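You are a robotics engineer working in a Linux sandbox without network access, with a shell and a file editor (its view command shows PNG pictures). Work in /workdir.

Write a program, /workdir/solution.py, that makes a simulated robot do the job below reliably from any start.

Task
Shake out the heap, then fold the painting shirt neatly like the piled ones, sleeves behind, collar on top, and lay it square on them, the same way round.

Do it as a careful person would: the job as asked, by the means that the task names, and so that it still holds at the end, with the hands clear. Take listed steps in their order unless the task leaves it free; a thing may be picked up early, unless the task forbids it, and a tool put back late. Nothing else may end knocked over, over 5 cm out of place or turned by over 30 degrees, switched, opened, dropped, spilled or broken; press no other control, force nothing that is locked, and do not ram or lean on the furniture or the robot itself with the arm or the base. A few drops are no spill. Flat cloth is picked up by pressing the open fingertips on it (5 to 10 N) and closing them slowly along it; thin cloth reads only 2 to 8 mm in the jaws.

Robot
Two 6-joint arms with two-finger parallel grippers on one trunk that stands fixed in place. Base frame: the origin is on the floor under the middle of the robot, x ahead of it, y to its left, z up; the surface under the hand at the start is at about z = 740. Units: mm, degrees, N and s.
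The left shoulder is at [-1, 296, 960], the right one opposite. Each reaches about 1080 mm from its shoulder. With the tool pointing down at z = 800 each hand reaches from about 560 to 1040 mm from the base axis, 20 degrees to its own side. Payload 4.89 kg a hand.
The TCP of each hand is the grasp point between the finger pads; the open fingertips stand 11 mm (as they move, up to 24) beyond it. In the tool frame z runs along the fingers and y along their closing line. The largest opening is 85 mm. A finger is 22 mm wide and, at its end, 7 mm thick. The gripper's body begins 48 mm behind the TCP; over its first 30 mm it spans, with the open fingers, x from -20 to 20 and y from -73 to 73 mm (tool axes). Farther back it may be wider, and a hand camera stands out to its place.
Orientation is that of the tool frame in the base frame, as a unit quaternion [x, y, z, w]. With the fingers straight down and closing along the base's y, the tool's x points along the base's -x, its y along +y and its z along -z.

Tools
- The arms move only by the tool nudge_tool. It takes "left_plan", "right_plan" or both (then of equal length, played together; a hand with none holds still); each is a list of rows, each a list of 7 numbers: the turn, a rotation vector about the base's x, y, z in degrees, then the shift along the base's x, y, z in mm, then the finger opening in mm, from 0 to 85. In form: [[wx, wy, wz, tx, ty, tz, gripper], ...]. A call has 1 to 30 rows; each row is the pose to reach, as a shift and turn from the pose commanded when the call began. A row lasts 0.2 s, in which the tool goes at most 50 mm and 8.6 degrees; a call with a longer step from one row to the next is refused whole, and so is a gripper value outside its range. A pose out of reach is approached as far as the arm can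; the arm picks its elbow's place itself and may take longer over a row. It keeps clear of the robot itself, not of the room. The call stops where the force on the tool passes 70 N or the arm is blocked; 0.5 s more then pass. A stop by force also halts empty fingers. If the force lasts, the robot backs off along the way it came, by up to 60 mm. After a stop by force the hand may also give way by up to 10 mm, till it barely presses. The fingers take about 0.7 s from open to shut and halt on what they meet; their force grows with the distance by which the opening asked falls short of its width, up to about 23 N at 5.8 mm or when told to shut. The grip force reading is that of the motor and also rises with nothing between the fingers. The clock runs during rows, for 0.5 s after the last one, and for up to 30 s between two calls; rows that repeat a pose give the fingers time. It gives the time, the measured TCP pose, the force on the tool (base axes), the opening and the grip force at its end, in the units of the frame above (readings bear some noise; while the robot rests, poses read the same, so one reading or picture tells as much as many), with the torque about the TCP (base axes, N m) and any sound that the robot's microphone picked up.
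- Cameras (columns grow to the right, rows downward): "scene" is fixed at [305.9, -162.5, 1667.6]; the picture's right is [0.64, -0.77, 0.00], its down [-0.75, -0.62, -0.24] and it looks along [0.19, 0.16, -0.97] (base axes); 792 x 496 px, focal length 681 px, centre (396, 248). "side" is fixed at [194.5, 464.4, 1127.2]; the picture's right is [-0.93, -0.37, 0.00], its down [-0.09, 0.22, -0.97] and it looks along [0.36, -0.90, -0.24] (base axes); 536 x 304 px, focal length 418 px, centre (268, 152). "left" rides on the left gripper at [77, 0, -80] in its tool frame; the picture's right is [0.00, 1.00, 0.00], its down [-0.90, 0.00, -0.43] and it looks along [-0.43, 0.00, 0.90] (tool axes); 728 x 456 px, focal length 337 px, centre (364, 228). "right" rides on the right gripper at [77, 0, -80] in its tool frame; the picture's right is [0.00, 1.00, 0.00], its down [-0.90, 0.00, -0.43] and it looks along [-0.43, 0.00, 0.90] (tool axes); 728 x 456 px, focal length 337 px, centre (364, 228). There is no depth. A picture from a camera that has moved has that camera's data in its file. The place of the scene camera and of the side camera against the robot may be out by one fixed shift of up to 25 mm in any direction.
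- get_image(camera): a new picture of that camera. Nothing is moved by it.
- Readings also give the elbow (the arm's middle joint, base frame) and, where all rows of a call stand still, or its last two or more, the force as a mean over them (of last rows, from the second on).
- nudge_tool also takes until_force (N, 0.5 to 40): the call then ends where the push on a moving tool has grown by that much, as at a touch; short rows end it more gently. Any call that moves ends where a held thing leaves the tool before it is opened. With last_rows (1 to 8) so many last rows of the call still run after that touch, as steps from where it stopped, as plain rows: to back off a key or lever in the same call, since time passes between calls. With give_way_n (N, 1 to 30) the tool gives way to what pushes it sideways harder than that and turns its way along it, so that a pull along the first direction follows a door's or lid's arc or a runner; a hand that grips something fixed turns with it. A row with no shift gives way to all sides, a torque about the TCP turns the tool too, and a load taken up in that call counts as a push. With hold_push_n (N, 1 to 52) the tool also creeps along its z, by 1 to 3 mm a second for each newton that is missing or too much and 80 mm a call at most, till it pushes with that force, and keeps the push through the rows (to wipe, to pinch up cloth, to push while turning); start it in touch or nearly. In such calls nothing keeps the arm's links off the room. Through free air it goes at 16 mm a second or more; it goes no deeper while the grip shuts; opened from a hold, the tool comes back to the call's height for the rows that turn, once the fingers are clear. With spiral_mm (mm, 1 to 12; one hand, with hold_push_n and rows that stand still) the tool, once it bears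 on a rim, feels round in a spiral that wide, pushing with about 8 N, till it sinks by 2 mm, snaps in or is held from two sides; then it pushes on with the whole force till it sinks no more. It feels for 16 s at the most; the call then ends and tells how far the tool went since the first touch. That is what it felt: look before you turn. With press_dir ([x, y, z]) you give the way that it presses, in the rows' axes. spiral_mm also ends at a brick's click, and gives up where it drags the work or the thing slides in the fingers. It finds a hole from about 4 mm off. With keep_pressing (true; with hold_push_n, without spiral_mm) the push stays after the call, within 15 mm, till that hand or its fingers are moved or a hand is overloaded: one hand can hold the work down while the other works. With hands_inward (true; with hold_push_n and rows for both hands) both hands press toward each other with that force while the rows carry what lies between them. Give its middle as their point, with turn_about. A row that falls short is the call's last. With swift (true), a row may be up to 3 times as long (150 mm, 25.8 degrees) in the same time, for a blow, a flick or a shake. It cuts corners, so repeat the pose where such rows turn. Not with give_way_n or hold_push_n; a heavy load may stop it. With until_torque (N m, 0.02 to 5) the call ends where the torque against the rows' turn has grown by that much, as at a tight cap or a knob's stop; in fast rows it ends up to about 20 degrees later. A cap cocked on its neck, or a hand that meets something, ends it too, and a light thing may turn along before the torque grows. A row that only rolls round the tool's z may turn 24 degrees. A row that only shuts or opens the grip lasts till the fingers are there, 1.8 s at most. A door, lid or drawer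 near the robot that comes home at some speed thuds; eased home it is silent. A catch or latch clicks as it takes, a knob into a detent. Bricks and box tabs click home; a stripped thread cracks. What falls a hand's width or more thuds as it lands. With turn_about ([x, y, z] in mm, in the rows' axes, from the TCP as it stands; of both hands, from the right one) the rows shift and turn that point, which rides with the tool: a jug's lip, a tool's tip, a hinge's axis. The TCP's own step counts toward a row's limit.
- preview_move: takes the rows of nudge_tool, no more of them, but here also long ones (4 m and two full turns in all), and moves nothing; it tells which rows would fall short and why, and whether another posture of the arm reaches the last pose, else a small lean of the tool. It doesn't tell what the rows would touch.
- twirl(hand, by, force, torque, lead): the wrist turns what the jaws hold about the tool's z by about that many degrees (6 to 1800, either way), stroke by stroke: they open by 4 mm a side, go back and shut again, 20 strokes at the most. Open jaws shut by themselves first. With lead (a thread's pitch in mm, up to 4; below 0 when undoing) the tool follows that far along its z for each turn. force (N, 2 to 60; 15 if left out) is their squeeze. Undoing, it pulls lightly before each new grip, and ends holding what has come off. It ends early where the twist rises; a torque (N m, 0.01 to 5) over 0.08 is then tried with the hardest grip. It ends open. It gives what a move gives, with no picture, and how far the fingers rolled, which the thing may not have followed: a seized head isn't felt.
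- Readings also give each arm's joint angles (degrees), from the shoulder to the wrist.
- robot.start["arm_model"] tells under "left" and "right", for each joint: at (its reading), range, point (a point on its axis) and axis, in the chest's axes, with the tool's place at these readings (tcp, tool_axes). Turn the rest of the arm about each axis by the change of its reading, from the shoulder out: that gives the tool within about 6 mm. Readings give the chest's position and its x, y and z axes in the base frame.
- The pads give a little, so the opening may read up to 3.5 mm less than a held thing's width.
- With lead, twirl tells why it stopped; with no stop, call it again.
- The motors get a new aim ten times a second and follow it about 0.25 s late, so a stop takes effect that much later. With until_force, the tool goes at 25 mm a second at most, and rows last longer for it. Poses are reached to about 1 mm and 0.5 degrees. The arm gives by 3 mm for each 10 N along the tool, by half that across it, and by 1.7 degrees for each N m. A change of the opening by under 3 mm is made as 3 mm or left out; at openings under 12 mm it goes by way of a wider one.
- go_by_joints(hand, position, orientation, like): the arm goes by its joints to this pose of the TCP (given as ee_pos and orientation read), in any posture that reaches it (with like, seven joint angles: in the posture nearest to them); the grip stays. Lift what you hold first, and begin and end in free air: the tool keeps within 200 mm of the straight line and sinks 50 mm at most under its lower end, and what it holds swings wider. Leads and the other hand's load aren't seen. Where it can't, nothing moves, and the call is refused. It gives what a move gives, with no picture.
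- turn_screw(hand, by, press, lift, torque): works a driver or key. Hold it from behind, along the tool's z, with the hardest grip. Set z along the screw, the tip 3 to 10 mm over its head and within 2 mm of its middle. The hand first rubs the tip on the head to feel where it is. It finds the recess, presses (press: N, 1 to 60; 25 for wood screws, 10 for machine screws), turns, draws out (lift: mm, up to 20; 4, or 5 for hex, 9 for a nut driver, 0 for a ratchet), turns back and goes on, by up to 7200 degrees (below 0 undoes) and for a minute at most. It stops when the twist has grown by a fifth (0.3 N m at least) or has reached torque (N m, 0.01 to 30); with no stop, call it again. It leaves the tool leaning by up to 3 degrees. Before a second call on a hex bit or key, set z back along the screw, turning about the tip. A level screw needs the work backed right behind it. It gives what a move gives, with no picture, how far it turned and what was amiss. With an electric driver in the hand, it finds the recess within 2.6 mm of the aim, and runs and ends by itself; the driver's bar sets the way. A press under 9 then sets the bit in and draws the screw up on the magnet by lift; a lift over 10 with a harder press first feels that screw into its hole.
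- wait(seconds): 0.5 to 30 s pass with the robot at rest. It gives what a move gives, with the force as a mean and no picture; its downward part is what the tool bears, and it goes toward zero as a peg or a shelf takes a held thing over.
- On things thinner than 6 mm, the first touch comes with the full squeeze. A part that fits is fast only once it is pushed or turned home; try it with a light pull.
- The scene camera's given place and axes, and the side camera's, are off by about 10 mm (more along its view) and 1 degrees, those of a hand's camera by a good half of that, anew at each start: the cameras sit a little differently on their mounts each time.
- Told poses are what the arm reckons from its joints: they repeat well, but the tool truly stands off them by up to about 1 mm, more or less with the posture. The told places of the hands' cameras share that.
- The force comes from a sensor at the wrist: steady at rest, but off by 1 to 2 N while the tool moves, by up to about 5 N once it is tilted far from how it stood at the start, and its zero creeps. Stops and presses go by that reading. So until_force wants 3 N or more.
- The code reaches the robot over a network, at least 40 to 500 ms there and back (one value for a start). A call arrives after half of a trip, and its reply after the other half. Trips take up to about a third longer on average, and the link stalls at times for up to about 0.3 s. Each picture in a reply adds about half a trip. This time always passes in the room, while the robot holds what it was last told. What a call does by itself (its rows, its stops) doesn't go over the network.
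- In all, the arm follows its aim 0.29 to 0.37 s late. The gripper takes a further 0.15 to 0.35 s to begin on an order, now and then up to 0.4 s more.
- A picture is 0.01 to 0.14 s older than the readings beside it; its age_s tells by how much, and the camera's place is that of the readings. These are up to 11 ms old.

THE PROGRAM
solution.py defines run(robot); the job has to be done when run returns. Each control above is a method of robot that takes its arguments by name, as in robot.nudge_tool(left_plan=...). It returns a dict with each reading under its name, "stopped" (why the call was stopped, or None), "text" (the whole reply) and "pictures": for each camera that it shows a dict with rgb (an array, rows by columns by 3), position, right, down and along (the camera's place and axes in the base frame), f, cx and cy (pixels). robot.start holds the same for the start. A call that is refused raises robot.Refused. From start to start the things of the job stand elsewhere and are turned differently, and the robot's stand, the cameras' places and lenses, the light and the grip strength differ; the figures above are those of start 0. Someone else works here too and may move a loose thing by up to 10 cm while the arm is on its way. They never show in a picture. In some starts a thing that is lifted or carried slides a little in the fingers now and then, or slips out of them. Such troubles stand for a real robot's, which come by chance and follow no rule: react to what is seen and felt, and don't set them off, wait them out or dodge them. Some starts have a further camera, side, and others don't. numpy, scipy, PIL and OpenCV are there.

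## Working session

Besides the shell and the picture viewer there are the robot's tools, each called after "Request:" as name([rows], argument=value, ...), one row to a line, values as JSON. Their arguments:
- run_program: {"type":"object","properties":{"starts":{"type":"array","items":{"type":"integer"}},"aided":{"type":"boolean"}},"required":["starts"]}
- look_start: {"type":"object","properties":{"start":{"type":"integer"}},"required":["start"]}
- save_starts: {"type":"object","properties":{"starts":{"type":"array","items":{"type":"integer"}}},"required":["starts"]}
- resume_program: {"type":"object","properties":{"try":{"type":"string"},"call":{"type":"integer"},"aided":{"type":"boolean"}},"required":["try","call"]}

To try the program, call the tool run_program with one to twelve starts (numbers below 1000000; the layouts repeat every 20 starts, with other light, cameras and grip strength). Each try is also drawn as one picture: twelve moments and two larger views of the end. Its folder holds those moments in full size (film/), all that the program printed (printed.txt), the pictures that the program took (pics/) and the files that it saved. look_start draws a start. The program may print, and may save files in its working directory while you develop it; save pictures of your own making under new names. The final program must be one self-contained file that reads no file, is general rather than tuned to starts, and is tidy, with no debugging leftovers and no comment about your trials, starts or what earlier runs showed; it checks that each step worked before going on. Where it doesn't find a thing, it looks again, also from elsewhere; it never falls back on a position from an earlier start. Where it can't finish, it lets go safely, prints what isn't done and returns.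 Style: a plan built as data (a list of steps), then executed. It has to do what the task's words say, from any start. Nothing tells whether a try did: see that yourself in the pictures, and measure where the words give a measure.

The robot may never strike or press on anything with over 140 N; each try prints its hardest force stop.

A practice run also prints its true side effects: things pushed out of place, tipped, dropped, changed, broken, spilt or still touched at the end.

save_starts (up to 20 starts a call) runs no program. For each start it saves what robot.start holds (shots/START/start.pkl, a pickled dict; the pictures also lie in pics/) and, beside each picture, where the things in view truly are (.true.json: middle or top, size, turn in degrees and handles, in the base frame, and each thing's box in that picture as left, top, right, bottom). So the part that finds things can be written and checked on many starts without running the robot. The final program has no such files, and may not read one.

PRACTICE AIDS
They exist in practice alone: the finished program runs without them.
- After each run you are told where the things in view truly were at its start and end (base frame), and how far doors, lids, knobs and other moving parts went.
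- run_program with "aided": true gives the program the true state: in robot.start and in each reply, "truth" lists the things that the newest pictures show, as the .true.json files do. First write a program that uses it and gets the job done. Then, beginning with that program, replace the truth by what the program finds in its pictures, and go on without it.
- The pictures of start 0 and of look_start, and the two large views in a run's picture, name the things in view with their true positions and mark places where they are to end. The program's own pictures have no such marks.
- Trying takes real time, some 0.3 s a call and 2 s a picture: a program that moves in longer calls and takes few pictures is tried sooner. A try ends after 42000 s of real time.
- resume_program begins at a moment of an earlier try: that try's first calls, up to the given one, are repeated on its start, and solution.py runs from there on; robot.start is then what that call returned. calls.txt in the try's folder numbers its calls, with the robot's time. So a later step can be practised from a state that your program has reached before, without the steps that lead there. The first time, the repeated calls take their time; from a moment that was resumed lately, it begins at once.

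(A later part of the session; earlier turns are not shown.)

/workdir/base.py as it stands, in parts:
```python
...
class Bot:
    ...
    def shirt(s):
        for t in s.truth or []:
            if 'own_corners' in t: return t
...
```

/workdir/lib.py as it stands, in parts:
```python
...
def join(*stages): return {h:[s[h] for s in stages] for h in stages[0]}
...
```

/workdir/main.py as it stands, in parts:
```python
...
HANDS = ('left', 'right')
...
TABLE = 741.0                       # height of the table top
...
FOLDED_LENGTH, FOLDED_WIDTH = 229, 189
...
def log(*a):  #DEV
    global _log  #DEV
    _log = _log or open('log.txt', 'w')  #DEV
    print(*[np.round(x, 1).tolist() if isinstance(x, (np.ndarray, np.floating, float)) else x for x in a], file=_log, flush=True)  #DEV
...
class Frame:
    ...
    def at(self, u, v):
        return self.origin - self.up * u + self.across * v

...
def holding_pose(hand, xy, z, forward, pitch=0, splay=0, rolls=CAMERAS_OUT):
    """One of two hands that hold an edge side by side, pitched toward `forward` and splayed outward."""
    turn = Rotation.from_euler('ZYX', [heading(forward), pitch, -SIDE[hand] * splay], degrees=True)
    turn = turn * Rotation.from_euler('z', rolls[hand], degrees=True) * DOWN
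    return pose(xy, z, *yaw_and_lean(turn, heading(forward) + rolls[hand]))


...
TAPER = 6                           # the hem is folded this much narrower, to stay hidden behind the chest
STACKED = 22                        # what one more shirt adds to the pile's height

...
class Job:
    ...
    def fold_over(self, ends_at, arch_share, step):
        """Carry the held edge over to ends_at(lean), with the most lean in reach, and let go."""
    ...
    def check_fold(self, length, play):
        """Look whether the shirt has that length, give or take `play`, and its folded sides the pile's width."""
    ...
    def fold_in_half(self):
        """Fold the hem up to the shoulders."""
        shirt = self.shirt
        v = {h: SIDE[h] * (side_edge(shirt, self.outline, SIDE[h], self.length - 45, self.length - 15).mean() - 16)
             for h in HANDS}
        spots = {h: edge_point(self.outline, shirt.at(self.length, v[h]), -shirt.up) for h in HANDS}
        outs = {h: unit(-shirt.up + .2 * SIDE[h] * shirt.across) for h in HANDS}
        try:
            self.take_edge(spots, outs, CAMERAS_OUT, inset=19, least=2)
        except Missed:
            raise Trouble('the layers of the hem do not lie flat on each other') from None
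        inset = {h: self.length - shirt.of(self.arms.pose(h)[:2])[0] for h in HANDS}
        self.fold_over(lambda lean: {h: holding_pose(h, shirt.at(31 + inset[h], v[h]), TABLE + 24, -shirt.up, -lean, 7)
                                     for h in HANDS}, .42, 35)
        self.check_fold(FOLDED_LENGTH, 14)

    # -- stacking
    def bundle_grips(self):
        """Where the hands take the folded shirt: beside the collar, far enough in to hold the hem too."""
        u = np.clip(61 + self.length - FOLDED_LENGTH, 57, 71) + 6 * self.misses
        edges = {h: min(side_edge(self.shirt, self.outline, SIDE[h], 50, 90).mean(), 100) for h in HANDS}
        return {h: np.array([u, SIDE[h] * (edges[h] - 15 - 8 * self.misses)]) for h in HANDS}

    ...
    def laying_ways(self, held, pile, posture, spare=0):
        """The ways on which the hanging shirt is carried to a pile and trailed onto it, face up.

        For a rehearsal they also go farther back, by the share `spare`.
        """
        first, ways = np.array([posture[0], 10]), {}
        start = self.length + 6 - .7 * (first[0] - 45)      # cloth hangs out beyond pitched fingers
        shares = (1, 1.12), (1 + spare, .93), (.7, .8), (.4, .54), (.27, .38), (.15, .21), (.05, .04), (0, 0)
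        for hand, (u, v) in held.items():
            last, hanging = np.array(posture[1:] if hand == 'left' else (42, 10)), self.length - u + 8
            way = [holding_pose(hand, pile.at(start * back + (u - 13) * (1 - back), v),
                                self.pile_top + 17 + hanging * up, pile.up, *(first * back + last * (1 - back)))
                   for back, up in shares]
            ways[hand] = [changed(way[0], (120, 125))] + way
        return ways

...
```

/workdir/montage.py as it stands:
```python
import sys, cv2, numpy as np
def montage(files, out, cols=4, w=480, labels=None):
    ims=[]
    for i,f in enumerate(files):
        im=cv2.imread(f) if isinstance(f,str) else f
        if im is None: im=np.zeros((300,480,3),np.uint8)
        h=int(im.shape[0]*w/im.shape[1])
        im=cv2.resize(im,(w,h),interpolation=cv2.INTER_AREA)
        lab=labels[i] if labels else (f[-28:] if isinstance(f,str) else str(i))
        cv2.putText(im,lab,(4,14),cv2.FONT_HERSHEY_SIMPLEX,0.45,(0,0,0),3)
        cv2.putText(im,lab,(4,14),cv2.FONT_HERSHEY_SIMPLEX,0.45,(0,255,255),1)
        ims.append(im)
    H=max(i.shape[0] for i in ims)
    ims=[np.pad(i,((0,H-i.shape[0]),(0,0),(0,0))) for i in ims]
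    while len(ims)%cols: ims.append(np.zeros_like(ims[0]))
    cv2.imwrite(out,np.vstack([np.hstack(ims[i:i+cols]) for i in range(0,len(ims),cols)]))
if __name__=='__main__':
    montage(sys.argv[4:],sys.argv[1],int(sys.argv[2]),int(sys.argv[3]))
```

View /workdir/tmp/m.png

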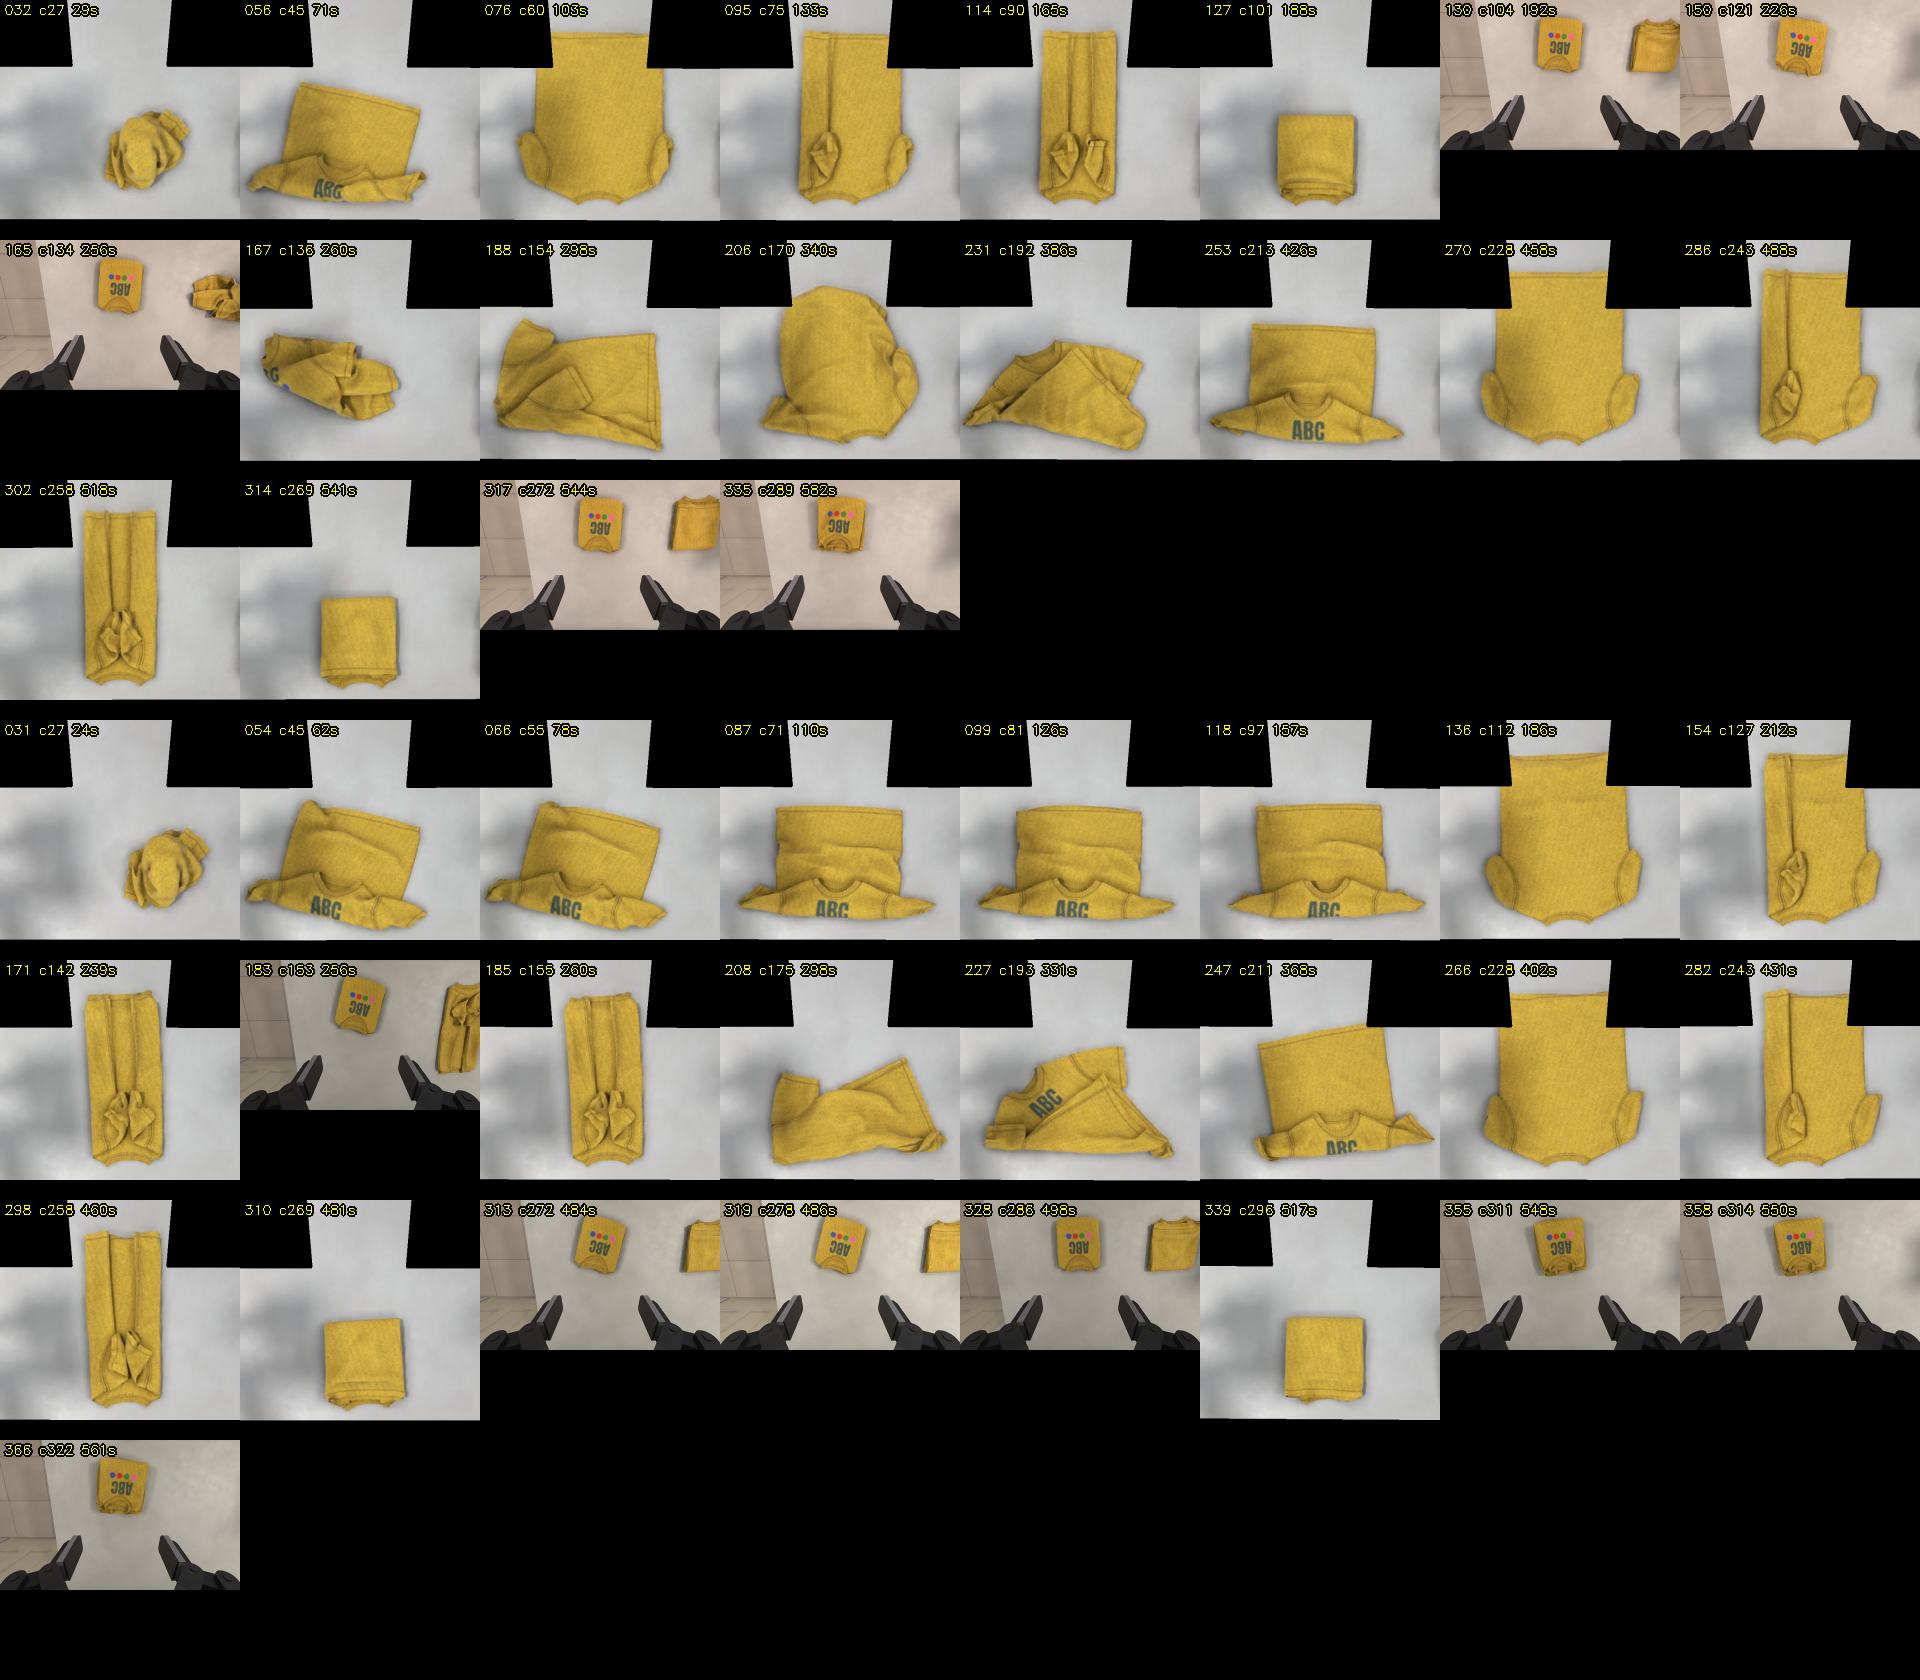

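View /workdir/tmp/m_4198.png

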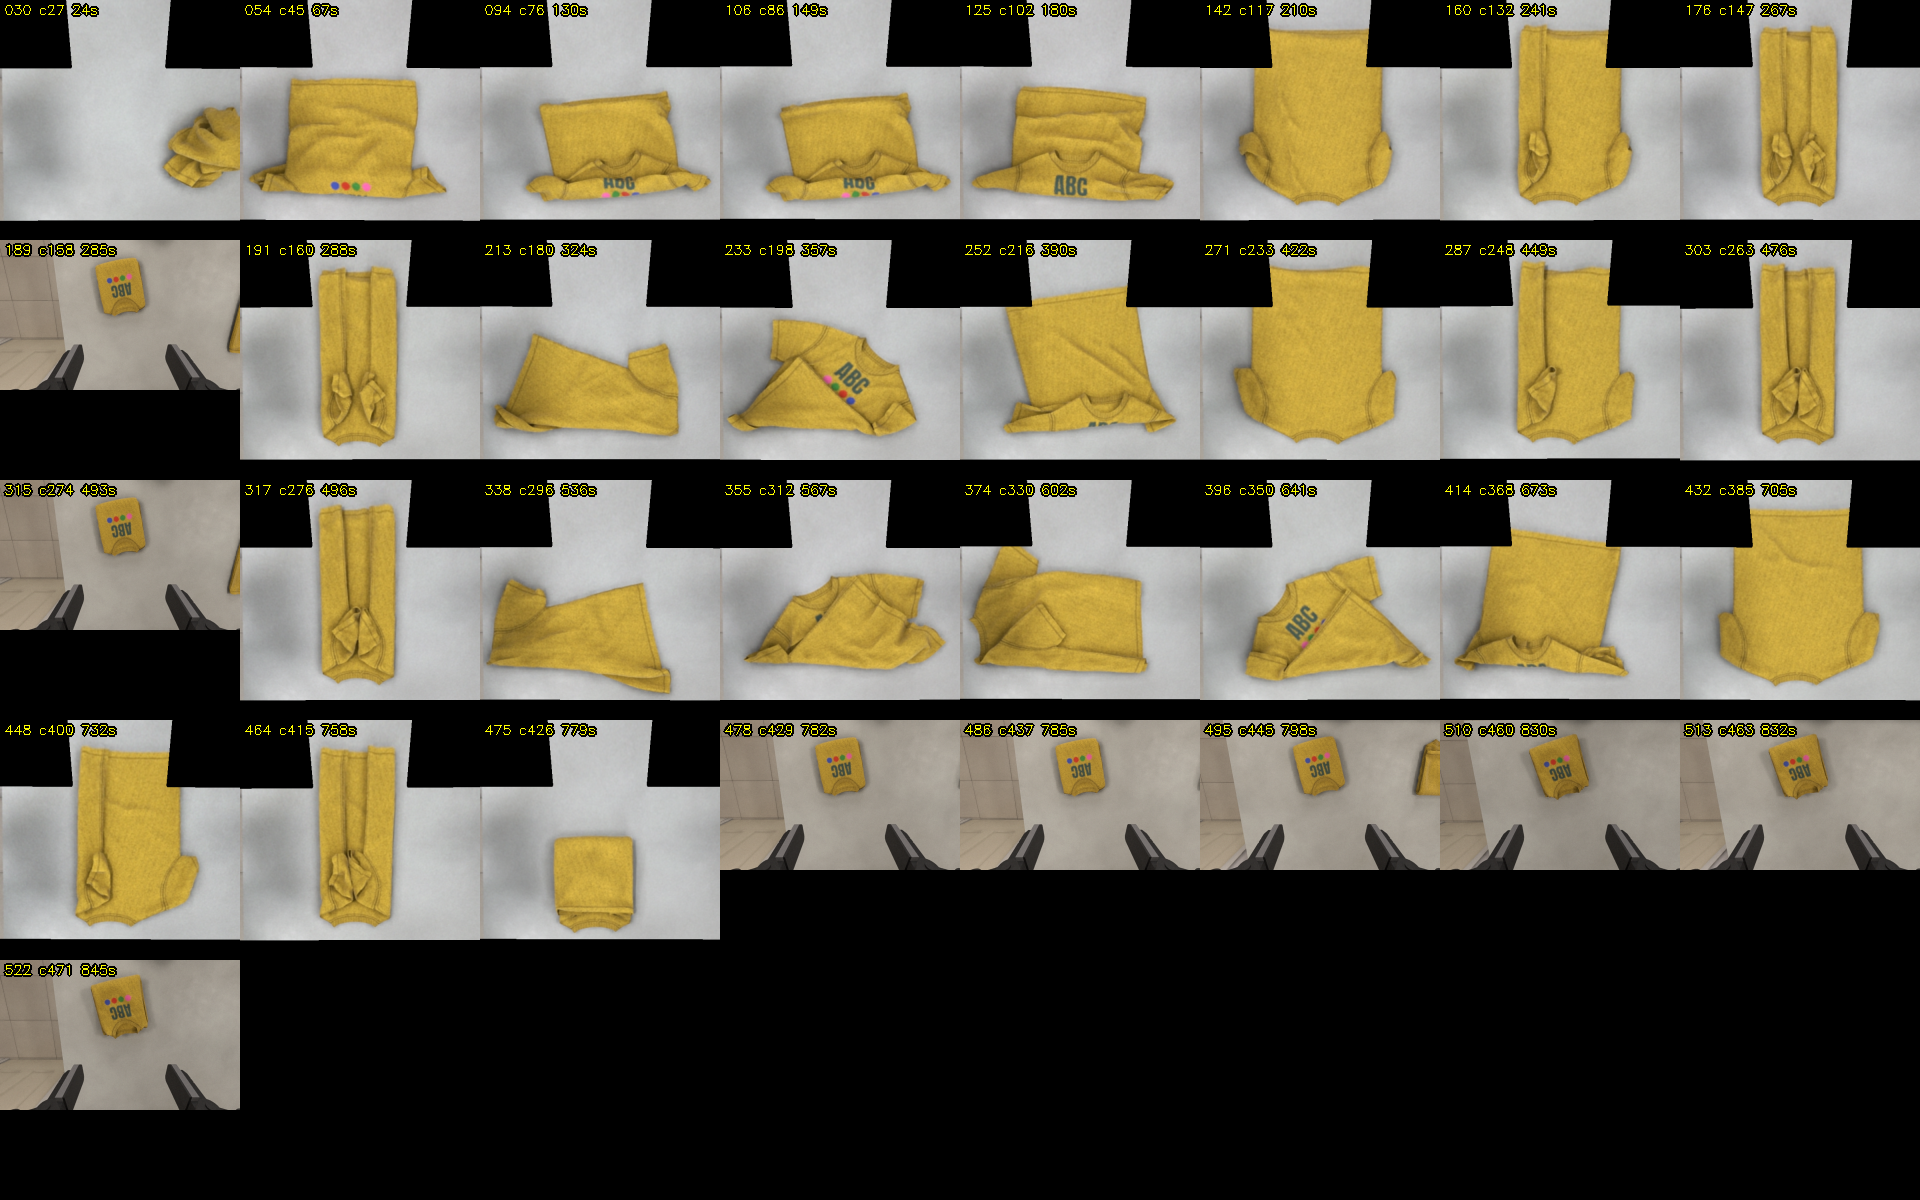

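```bash
cd /workdir && python3 - <<'EOF'
import glob,re,pickle,os
for d in sorted(glob.glob('runs/03[01]_*')):
    step='';out=[]
    for l in open(d+'/log.txt'):
        if l.startswith('=='): step=l[3:].strip(); out.append('|')
        if l.startswith('[pinched]'):
            g=re.findall(r' g(-?[0-9.]+)',l); out.append('/'.join(g))
        if l.startswith('[taut]') and step.startswith('lay'):
            g=re.findall(r' g(-?[0-9.]+)',l); out.append('t'+'/'.join(g))
    print(d[5:],' '.join(out)[:190])
EOF
ls shots | head -50 | tr '\n' ' '
```

```text
030_start241 | | 2.0/2.3 3.3/3.6 3.3/5.0 1.7/2.3 4.0/5.0 2.3/2.3 | 2.6/3.6 | 3.3/2.3 | 3.6/2.0 | | 7.6/8.2 t6.9/7.6 | | |
030_start43 | | 2.5/2.5 2.8/3.2 2.5/3.2 2.5/1.5 | 3.2/4.0 | 4.0/2.5 | 2.8/2.8 | | 6.8/7.2 t4.5/6.8 | | |
030_start44 | | 1.9/3.0 3.0/2.2 3.0/4.4 0.0/1.9 | 3.7/3.3 1.9/2.2 | 2.2/3.7 | 3.7/2.2 | 3.0/3.0 | | 5.2/7.8 | 5.9/7.0 t5.2/6.7 | | |
030_start46 | | 2.5/2.5 2.5/2.9 2.9/3.6 2.1/2.1 | 2.1/4.0 | 3.6/2.1 | 3.2/3.2 | | 7.6/7.6 t7.2/7.2 | | |
030_start47 | | 3.2/2.4 2.0/2.4 | 2.4/6.0 | 4.1/3.2 | 3.6/3.2 | | 6.5/8.3 t6.0/8.0 | | |
030_start48 | | 2.4/2.4 3.2/2.4 2.0/3.2 2.0/2.8 | 2.4/3.6 | 4.1/2.4 | 3.2/2.8 | | 7.1/6.9 t6.4/6.9 | | |
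030_start49 | | 2.3/3.9 3.1/3.1 3.1/3.1 2.3/2.3 | 2.3/3.6 | 3.9/2.3 | 3.6/2.9 | | 8.8/6.8 t7.5/6.5 | | |
030_start52 | | 4.0/2.9 2.3/3.2 | 2.3/4.4 | 3.6/1.6 | 2.9/3.2 | | 8.1/8.1 t7.5/7.2 | | |
030_start54 | | 2.3/3.5 3.5/2.9 3.2/3.5 2.9/2.9 | 2.3/3.5 | 3.5/2.9 | 2.3/2.3 | | 8.4/7.2 t8.1/6.7 | | |
030_start62 | | 2.3/2.0 3.6/2.9 2.9/4.0 2.3/2.3 | 2.3/4.4 | 3.6/2.3 | 2.3/2.9 | | 7.2/8.8 t6.4/7.5 | 3.6/6.0 3.6/3.2 4.4/2.9 2.9/5.6 2.0/4.0 4.4/6.0 2.3/2.3 | 2.3/4.0 | 3.6/2.3 | 3.6/4.0 | | 7.2/6.8 t4.
030_start93 | | 2.8/3.2 1.2/2.8 | 3.2/4.5 1.5/2.5 | 2.0/3.5 | 4.0/2.5 | 4.8/3.2 2.5/2.5 2.5/2.0 | 2.5/3.5 | 4.5/2.0 | 2.8/2.0 | | 6.0/8.0 t5.5/7.2 | | |
030_start95 | | 2.5/2.1 2.9/2.9 2.5/3.6 1.5/2.1 | 2.5/4.0 | 3.2/2.5 | 2.5/1.5 | 3.2/2.9 | | 4.0/6.1 | 7.2/7.2 t6.8/6.8 | | |
031_start34 | | 3.6/2.4 3.6/3.6 3.1/4.3 0.0/2.4 | 3.1/3.1 1.9/2.4 | 1.9/4.3 | 3.1/2.4 | 4.0/4.3 | | 7.9/7.6 t7.2/7.2 | | |
031_start51 | | 3.7/2.1 0.0/2.3 | 3.7/3.9 2.3/3.2 | 2.3/4.8 | 4.4/2.3 | 4.8/4.4 | | 7.6/7.1 | 8.5/2.8 2.3/3.2 3.2/4.4 2.1/2.1 | 2.3/3.2 | 3.9/1.2 | 3.9/2.1 | 3.7/4.4 | | 9.2/8.5 t8.1/7.6 | | |
031_start53 | | 2.3/2.3 2.3/3.2 | 2.0/4.4 | 3.6/2.0 | 3.2/3.6 | 2.9/2.9 2.9/2.9 1.6/2.3 4.0/6.4 6.4/5.6 2.3/2.9 | 2.3/4.0 | 4.8/2.3 | 4.0/3.6 | | 8.5/7.2 t7.5/6.4 | | |
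031_start60 | | 2.4/3.6 4.0/2.8 3.2/3.2 2.4/2.4 4.8/3.6 2.8/2.4 | 2.4/2.4 | 4.0/2.4 | 4.4/4.4 | | 8.4/8.0 t7.2/7.6 | | |
031_start67 | | 2.7/2.7 0.0/2.1 | 3.3/3.3 | 3.9/2.7 1.5/2.1 4.5/5.1 6.3/6.9 1.5/2.4 | 1.5/4.5 | 3.9/2.4 | 2.7/2.7 | | 8.4/7.2 t7.5/6.9 | | |
031_start70 | | 1.9/3.5 1.9/3.2 | 2.4/5.7 | 4.1/2.7 | 4.3/4.1 | | 6.8/8.1 t5.7/7.3 | | |
031_start72 | | 3.1/2.5 2.5/2.5 | 2.5/3.1 | 4.0/1.9 | 3.1/3.7 | | 8.4/7.1 t7.1/6.5 | 85.2/3.1 | 2.5/2.8 2.5/4.0 1.9/2.8 | 1.9/3.7 | 3.7/2.8 | 3.7/3.7 | | 9.3/7.1 t7.8/6.8 | | |
031_start74 | | 3.1/2.3 3.6/2.9 2.9/3.1 0.8/2.3 | 4.7/4.4 2.3/3.1 | 2.3/3.6 | 3.9/2.3 | 3.9/3.6 | | 8.3/4.7 | 8.8/6.8 t8.1/6.0 | | |
031_start78 | | 2.4/2.4 2.4/3.2 2.4/2.7 1.2/1.5 | 3.6/5.3 2.4/2.0 | 2.4/3.2 | 4.1/2.4 | 4.1/4.1 | | 7.7/8.0 t6.8/7.7 | | |
031_start79 | | 2.3/2.9 4.4/2.9 3.2/4.0 0.0/2.9 | 3.6/4.0 2.3/3.2 | 2.3/3.6 | 4.0/2.3 | 2.9/2.9 | | 8.8/7.5 t8.1/7.2 | 85.2/4.4 | 2.3/4.0 1.6/3.2 2.3/3.2 2.3/2.3 2.0/2.3 | 2.3/5.2 | 3.6/2.0 | 3.2/3.2 | 
031_start85 | | 5.5/2.3 2.7/2.3 | 2.3/3.9 | 3.1/2.0 | 3.5/3.5 | | 8.6/7.4 t7.4/7.0 | 3.5/3.5 3.5/2.0 2.3/2.7 3.9/2.7 | 3.1/3.1 2.3/2.3 5.1/5.1 7.0/5.1 | 5.1/2.7 2.7/2.7 2.7/1.6 4.7/6.2 4.7/6.2 2.3/2.3 4
031_start96 | | 2.4/2.4 3.6/2.4 2.8/3.2 2.0/2.4 | 2.0/4.1 | 3.6/2.4 | 3.6/4.3 | | 7.6/7.1 t6.9/6.9 | | |
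0 1 10 11 12 13 14 15 16 17 18 19 2 3 4 5 6 7 8 9 
```

```bash
cd /workdir && cp main.py main_v10.py && cp solution.py solution_035.py && python3 - <<'EOF'
s=open('main.py').read()
def rep(a,b):
    global s
    assert s.count(a)==1,(s.count(a),a)
    s=s.replace(a,b)
rep("""STACKED = 22  ""","""HEM_U = 41                          # how near the neck the hem is laid, to stay hidden behind the shoulders
TAKEN_UP = 6                        # length that the folded shirt loses as it is gripped and carried
STACKED = 22  """)
rep("""        self.fold_over(lambda lean: {h: holding_pose(h, shirt.at(31 + inset[h], v[h]), TABLE + 24, -shirt.up, -lean, 7)
                                     for h in HANDS}, .42, 35)
        self.check_fold(FOLDED_LENGTH, 14)
""","""        goals = {h: shirt.at(HEM_U + inset[h], v[h]) for h in HANDS}
        self.fold_over(lambda lean: {h: holding_pose(h, goals[h], TABLE + 24, -shirt.up, -lean, 7)
                                     for h in HANDS}, .42, 35)
        self.check_fold(FOLDED_LENGTH + TAKEN_UP, 12)
""")
rep("FOLDED_LENGTH, 57, 71)","FOLDED_LENGTH, 57, 73)")
rep("(u - 13) * (1 - back)","(u - 15) * (1 - back)")
rep("start = self.length + 6 - .7","start = self.length + 3 - .7")
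open('main.py','w').write(s)
EOF
grep -v '#DEV' main.py > tmp/final.py; awk 'length>120' tmp/final.py; cp tmp/final.py solution.py; python3 -c "import solution"; diff solution_035.py solution.py
```

```text
527a528,529
> HEM_U = 41                          # how near the neck the hem is laid, to stay hidden behind the shoulders
> TAKEN_UP = 6                        # length that the folded shirt loses as it is gripped and carried
862c864,865
<         self.fold_over(lambda lean: {h: holding_pose(h, shirt.at(31 + inset[h], v[h]), TABLE + 24, -shirt.up, -lean, 7)
---
>         goals = {h: shirt.at(HEM_U + inset[h], v[h]) for h in HANDS}
>         self.fold_over(lambda lean: {h: holding_pose(h, goals[h], TABLE + 24, -shirt.up, -lean, 7)
864c867
<         self.check_fold(FOLDED_LENGTH, 14)
---
>         self.check_fold(FOLDED_LENGTH + TAKEN_UP, 12)
870c873
<         u = np.clip(61 + self.length - FOLDED_LENGTH, 57, 71) + 6 * self.misses
---
>         u = np.clip(61 + self.length - FOLDED_LENGTH, 57, 73) + 6 * self.misses
887c890
<         start = self.length + 6 - .7 * (first[0] - 45)      # cloth hangs out beyond pitched fingers
---
>         start = self.length + 3 - .7 * (first[0] - 45)      # cloth hangs out beyond pitched fingers
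891c894
<             way = [holding_pose(hand, pile.at(start * back + (u - 13) * (1 - back), v),
---
>             way = [holding_pose(hand, pile.at(start * back + (u - 15) * (1 - back), v),
```

Request:
run_program(starts=[5009,5024,5047,5060,5081,5103,5125,5148,5175,5196,5212,5230])

```text
start 5009: the program ran to its end; ended at 300 s after 177 calls; force stops 0; side effects: none; picture: runs/036_start5009/film.png
truly, at the start (base frame, mm): yellow painting shirt middle [417.0, -129.0, 772.0], its own corners (two of the hem, then the upper outer ends) [[496.0, -125.0, 741.0], [424.0, -133.0, 741.0], [368.0, -31.0, 741.0], [472.0, -206.0, 741.0]], the middle of its top edge [333.0, -107.0, 745.0], 20% lying open; folded painting shirt middle [329.0, -493.0, 771.0], turned -82.0 degrees; folded painting shirt middle [341.0, -483.0, 750.0], turned -85.0 degrees
truly, at the end (base frame, mm): yellow painting shirt middle [316.0, -489.0, 794.0], its own corners (two of the hem, then the upper outer ends) [[406.0, -435.0, 787.0], [412.0, -518.0, 792.0], [318.0, -532.0, 791.0], [312.0, -468.0, 795.0]], the middle of its top edge [426.0, -475.0, 783.0], 29% lying open; folded painting shirt middle [329.0, -493.0, 771.0], turned -82.0 degrees; folded painting shirt middle [341.0, -483.0, 750.0], turned -85.0 degrees

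start 5024: the program ran to its end; ended at 285 s after 153 calls; force stops 0; side effects: none; picture: runs/036_start5024/film.png
truly, at the start (base frame, mm): yellow painting shirt middle [417.0, -129.0, 772.0], its own corners (two of the hem, then the upper outer ends) [[496.0, -124.0, 741.0], [424.0, -133.0, 741.0], [368.0, -31.0, 741.0], [472.0, -206.0, 741.0]], the middle of its top edge [333.0, -107.0, 745.0], 20% lying open; folded painting shirt middle [355.0, -460.0, 771.0], turned -85.0 degrees; folded painting shirt middle [367.0, -452.0, 750.0], turned -87.0 degrees
truly, at the end (base frame, mm): yellow painting shirt middle [334.0, -466.0, 795.0], its own corners (two of the hem, then the upper outer ends) [[423.0, -405.0, 787.0], [430.0, -487.0, 793.0], [333.0, -517.0, 790.0], [342.0, -418.0, 790.0]], the middle of its top edge [443.0, -451.0, 783.0], 27% lying open; folded painting shirt middle [359.0, -460.0, 771.0], turned -84.0 degrees; folded painting shirt middle [371.0, -452.0, 750.0], turned -87.0 degrees

start 5047: the program ran to its end; ended at 1011 s after 520 calls; force stops 0; side effects: none; picture: runs/036_start5047/film.png
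truly, at the start (base frame, mm): yellow painting shirt middle [423.0, -111.0, 772.0], its own corners (two of the hem, then the upper outer ends) [[344.0, -115.0, 741.0], [416.0, -107.0, 741.0], [472.0, -209.0, 741.0], [368.0, -34.0, 741.0]], the middle of its top edge [507.0, -133.0, 745.0], 20% lying open; folded painting shirt middle [356.0, -473.0, 771.0], turned -92.0 degrees; folded painting shirt middle [366.0, -472.0, 750.0], turned -95.0 degrees
truly, at the end (base frame, mm): yellow painting shirt middle [335.0, -469.0, 795.0], its own corners (two of the hem, then the upper outer ends) [[436.0, -411.0, 793.0], [430.0, -521.0, 791.0], [350.0, -458.0, 792.0], [341.0, -423.0, 790.0]], the middle of its top edge [444.0, -476.0, 791.0], 29% lying open; folded painting shirt middle [347.0, -469.0, 771.0], turned -93.0 degrees; folded painting shirt middle [356.0, -471.0, 750.0], turned -95.0 degrees

start 5060: the program ran to its end; ended at 296 s after 184 calls; force stops 0; side effects: none; picture: runs/036_start5060/film.png
truly, at the start (base frame, mm): yellow painting shirt middle [467.0, -179.0, 772.0], its own corners (two of the hem, then the upper outer ends) [[546.0, -174.0, 741.0], [474.0, -183.0, 741.0], [418.0, -81.0, 741.0], [522.0, -256.0, 741.0]], the middle of its top edge [383.0, -157.0, 745.0], 20% lying open; folded painting shirt middle [446.0, -648.0, 771.0], turned -104.0 degrees; folded painting shirt middle [456.0, -648.0, 750.0], turned -107.0 degrees
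truly, at the end (base frame, mm): yellow painting shirt middle [427.0, -635.0, 794.0], its own corners (two of the hem, then the upper outer ends) [[533.0, -621.0, 789.0], [508.0, -700.0, 790.0], [415.0, -694.0, 797.0], [430.0, -595.0, 797.0]], the middle of its top edge [536.0, -661.0, 783.0], 28% lying open; folded painting shirt middle [453.0, -645.0, 771.0], turned -105.0 degrees; folded painting shirt middle [461.0, -648.0, 750.0], turned -107.0 degrees

start 5081: the program ran to its end; ended at 291 s after 176 calls; force stops 0; side effects: none; picture: runs/036_start5081/film.png
truly, at the start (base frame, mm): yellow painting shirt middle [417.0, -129.0, 772.0], its own corners (two of the hem, then the upper outer ends) [[496.0, -125.0, 741.0], [424.0, -133.0, 741.0], [368.0, -31.0, 741.0], [472.0, -206.0, 741.0]], the middle of its top edge [333.0, -107.0, 745.0], 20% lying open; folded painting shirt middle [409.0, -575.0, 771.0], turned -74.0 degrees; folded painting shirt middle [418.0, -563.0, 750.0], turned -77.0 degrees; washing tub middle [834.0, -8.0, 1405.0], turned -90.0 degrees
truly, at the end (base frame, mm): yellow painting shirt middle [398.0, -572.0, 794.0], its own corners (two of the hem, then the upper outer ends) [[487.0, -519.0, 790.0], [508.0, -581.0, 791.0], [405.0, -609.0, 796.0], [394.0, -521.0, 791.0]], the middle of its top edge [499.0, -553.0, 788.0], 26% lying open; folded painting shirt middle [408.0, -572.0, 771.0], turned -75.0 degrees; folded painting shirt middle [418.0, -562.0, 750.0], turned -77.0 degrees

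start 5103: the program ran to its end; ended at 903 s after 459 calls; force stops 0; side effects: none; picture: runs/036_start5103/film.png
truly, at the start (base frame, mm): yellow painting shirt middle [417.0, -129.0, 772.0], its own corners (two of the hem, then the upper outer ends) [[496.0, -124.0, 741.0], [424.0, -133.0, 741.0], [368.0, -31.0, 741.0], [472.0, -206.0, 741.0]], the middle of its top edge [333.0, -107.0, 745.0], 20% lying open; folded painting shirt middle [382.0, -560.0, 771.0], turned -75.0 degrees; folded painting shirt middle [392.0, -548.0, 750.0], turned -78.0 degrees
truly, at the end (base frame, mm): yellow painting shirt middle [355.0, -569.0, 794.0], its own corners (two of the hem, then the upper outer ends) [[437.0, -491.0, 786.0], [436.0, -590.0, 793.0], [386.0, -605.0, 792.0], [349.0, -521.0, 796.0]], the middle of its top edge [463.0, -539.0, 783.0], 29% lying open; folded painting shirt middle [380.0, -561.0, 771.0], turned -76.0 degrees; folded painting shirt middle [390.0, -552.0, 750.0], turned -77.0 degrees

start 5125: the program ran to its end; ended at 246 s after 154 calls; force stops 0; side effects: none; picture: runs/036_start5125/film.png
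truly, at the start (base frame, mm): yellow painting shirt middle [473.0, -211.0, 772.0], its own corners (two of the hem, then the upper outer ends) [[394.0, -215.0, 741.0], [466.0, -207.0, 741.0], [523.0, -309.0, 741.0], [418.0, -134.0, 741.0]], the middle of its top edge [557.0, -233.0, 745.0], 20% lying open; folded painting shirt middle [466.0, -688.0, 771.0], turned -114.0 degrees; folded painting shirt middle [475.0, -684.0, 750.0], turned -117.0 degrees
truly, at the end (base frame, mm): yellow painting shirt middle [461.0, -673.0, 794.0], its own corners (two of the hem, then the upper outer ends) [[565.0, -671.0, 792.0], [529.0, -751.0, 791.0], [453.0, -724.0, 799.0], [471.0, -643.0, 794.0]], the middle of its top edge [562.0, -713.0, 783.0], 28% lying open; folded painting shirt middle [487.0, -684.0, 750.0], turned -112.0 degrees

start 5148: the program ran to its end; ended at 798 s after 414 calls; force stops 0; side effects: none; picture: runs/036_start5148/film.png
truly, at the start (base frame, mm): yellow painting shirt middle [417.0, -129.0, 772.0], its own corners (two of the hem, then the upper outer ends) [[496.0, -125.0, 741.0], [424.0, -133.0, 741.0], [368.0, -31.0, 741.0], [472.0, -206.0, 741.0]], the middle of its top edge [333.0, -107.0, 745.0], 20% lying open; folded painting shirt middle [394.0, -504.0, 771.0], turned -80.0 degrees; folded painting shirt middle [405.0, -492.0, 750.0], turned -83.0 degrees
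truly, at the end (base frame, mm): yellow painting shirt middle [384.0, -503.0, 794.0], its own corners (two of the hem, then the upper outer ends) [[463.0, -440.0, 792.0], [481.0, -518.0, 791.0], [380.0, -518.0, 786.0], [383.0, -474.0, 795.0]], the middle of its top edge [492.0, -479.0, 783.0], 29% lying open; folded painting shirt middle [399.0, -503.0, 771.0], turned -81.0 degrees; folded painting shirt middle [410.0, -492.0, 750.0], turned -83.0 degrees

start 5175: the program ran to its end; ended at 256 s after 152 calls; force stops 0; side effects: none; picture: runs/036_start5175/film.png
truly, at the start (base frame, mm): yellow painting shirt middle [417.0, -129.0, 772.0], its own corners (two of the hem, then the upper outer ends) [[496.0, -124.0, 741.0], [424.0, -133.0, 741.0], [368.0, -31.0, 741.0], [472.0, -206.0, 741.0]], the middle of its top edge [333.0, -107.0, 745.0], 20% lying open; folded painting shirt middle [408.0, -458.0, 771.0], turned -80.0 degrees; folded painting shirt middle [419.0, -446.0, 750.0], turned -82.0 degrees
truly, at the end (base frame, mm): yellow painting shirt middle [400.0, -456.0, 794.0], its own corners (two of the hem, then the upper outer ends) [[490.0, -389.0, 788.0], [490.0, -483.0, 790.0], [439.0, -497.0, 790.0], [393.0, -411.0, 794.0]], the middle of its top edge [505.0, -435.0, 784.0], 28% lying open; folded painting shirt middle [414.0, -457.0, 771.0], turned -79.0 degrees; folded painting shirt middle [425.0, -445.0, 750.0], turned -82.0 degrees

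start 5196: the program ran to its end; ended at 353 s after 193 calls; force stops 0; side effects: none; picture: runs/036_start5196/film.png
truly, at the start (base frame, mm): yellow painting shirt middle [417.0, -129.0, 772.0], its own corners (two of the hem, then the upper outer ends) [[496.0, -124.0, 741.0], [424.0, -133.0, 741.0], [368.0, -31.0, 741.0], [472.0, -206.0, 741.0]], the middle of its top edge [333.0, -107.0, 745.0], 20% lying open; folded painting shirt middle [416.0, -636.0, 771.0], turned -98.0 degrees; folded painting shirt middle [426.0, -640.0, 750.0], turned -101.0 degrees
truly, at the end (base frame, mm): yellow painting shirt middle [401.0, -629.0, 794.0], its own corners (two of the hem, then the upper outer ends) [[503.0, -605.0, 785.0], [467.0, -704.0, 791.0], [401.0, -698.0, 796.0], [412.0, -605.0, 794.0]], the middle of its top edge [514.0, -649.0, 783.0], 29% lying open; folded painting shirt middle [415.0, -633.0, 771.0], turned -100.0 degrees; folded painting shirt middle [423.0, -639.0, 750.0], turned -101.0 degrees

start 5212: the program ran to its end; ended at 193 s after 123 calls; force stops 0; side effects: none; picture: runs/036_start5212/film.png
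truly, at the start (base frame, mm): yellow painting shirt middle [423.0, -61.0, 772.0], its own corners (two of the hem, then the upper outer ends) [[344.0, -65.0, 741.0], [416.0, -57.0, 741.0], [472.0, -159.0, 741.0], [368.0, 16.0, 741.0]], the middle of its top edge [507.0, -83.0, 745.0], 20% lying open; folded painting shirt middle [400.0, -414.0, 771.0], turned -95.0 degrees; folded painting shirt middle [410.0, -416.0, 750.0], turned -98.0 degrees
truly, at the end (base frame, mm): yellow painting shirt middle [379.0, -411.0, 795.0], its own corners (two of the hem, then the upper outer ends) [[481.0, -375.0, 790.0], [443.0, -463.0, 790.0], [363.0, -439.0, 793.0], [384.0, -384.0, 786.0]], the middle of its top edge [492.0, -420.0, 786.0], 28% lying open; folded painting shirt middle [403.0, -414.0, 771.0], turned -96.0 degrees; folded painting shirt middle [413.0, -416.0, 750.0], turned -98.0 degrees

start 5230: the program ran to its end; ended at 270 s after 168 calls; force stops 0; side effects: none; picture: runs/036_start5230/film.png
truly, at the start (base frame, mm): yellow painting shirt middle [423.0, -111.0, 772.0], its own corners (two of the hem, then the upper outer ends) [[344.0, -115.0, 741.0], [416.0, -107.0, 741.0], [472.0, -209.0, 741.0], [368.0, -34.0, 741.0]], the middle of its top edge [507.0, -133.0, 745.0], 20% lying open; folded painting shirt middle [385.0, -490.0, 771.0], turned -105.0 degrees; folded painting shirt middle [394.0, -490.0, 750.0], turned -108.0 degrees
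truly, at the end (base frame, mm): yellow painting shirt middle [366.0, -474.0, 794.0], its own corners (two of the hem, then the upper outer ends) [[449.0, -446.0, 792.0], [449.0, -532.0, 791.0], [363.0, -532.0, 790.0], [353.0, -457.0, 791.0]], the middle of its top edge [459.0, -507.0, 783.0], 28% lying open; folded painting shirt middle [385.0, -485.0, 771.0], turned -102.0 degrees; folded painting shirt middle [393.0, -490.0, 750.0], turned -103.0 degrees
```

```bash
cd /workdir && python3 judge.py 036; for d in runs/036_*; do n=${d##*/}; mkdir -p keep/$n/pics; cp $d/pics/*_right.* keep/$n/pics/; cp $d/calls.txt keep/$n/; done
```

```text
036_start5009 dots -5 +6 turn -3.4 u 3..228 v -93..100 size 225x193 collar 0.84 printed: ''
036_start5024 dots +3 -4 turn +2.1 u 8..236 v -103..96 size 228x198 collar 0.80 printed: ''
036_start5047 dots -0 -8 turn -0.2 u 8..225 v -107..98 size 216x205 collar 0.77 printed: ''
036_start5060 dots +5 +7 turn -2.3 u 9..237 v -94..96 size 229x190 collar 0.69 printed: ''
036_start5081 dots -6 -0 turn -1.0 u 6..217 v -92..91 size 211x183 collar 0.64 printed: ''
036_start5103 dots -1 +1 turn +2.4 u 9..237 v -99..98 size 228x196 collar 0.65 printed: ''
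036_start5125 dots +5 +7 turn -3.5 u 10..234 v -97..101 size 224x197 collar 0.85 printed: ''
036_start5148 dots -6 -2 turn +2.2 u 5..223 v -102..96 size 218x199 collar 0.76 printed: ''
036_start5175 dots -8 -4 turn +0.5 u 4..223 v -96..95 size 219x191 collar 0.77 printed: ''
036_start5196 dots -6 +5 turn -2.3 u 4..229 v -101..99 size 225x200 collar 0.82 printed: ''
036_start5212 dots +7 +4 turn -1.6 u 9..235 v -97..96 size 226x194 collar 0.78 printed: ''
036_start5230 dots +1 +7 turn -2.4 u 10..233 v -90..105 size 223x195 collar 0.68 printed: ''
```

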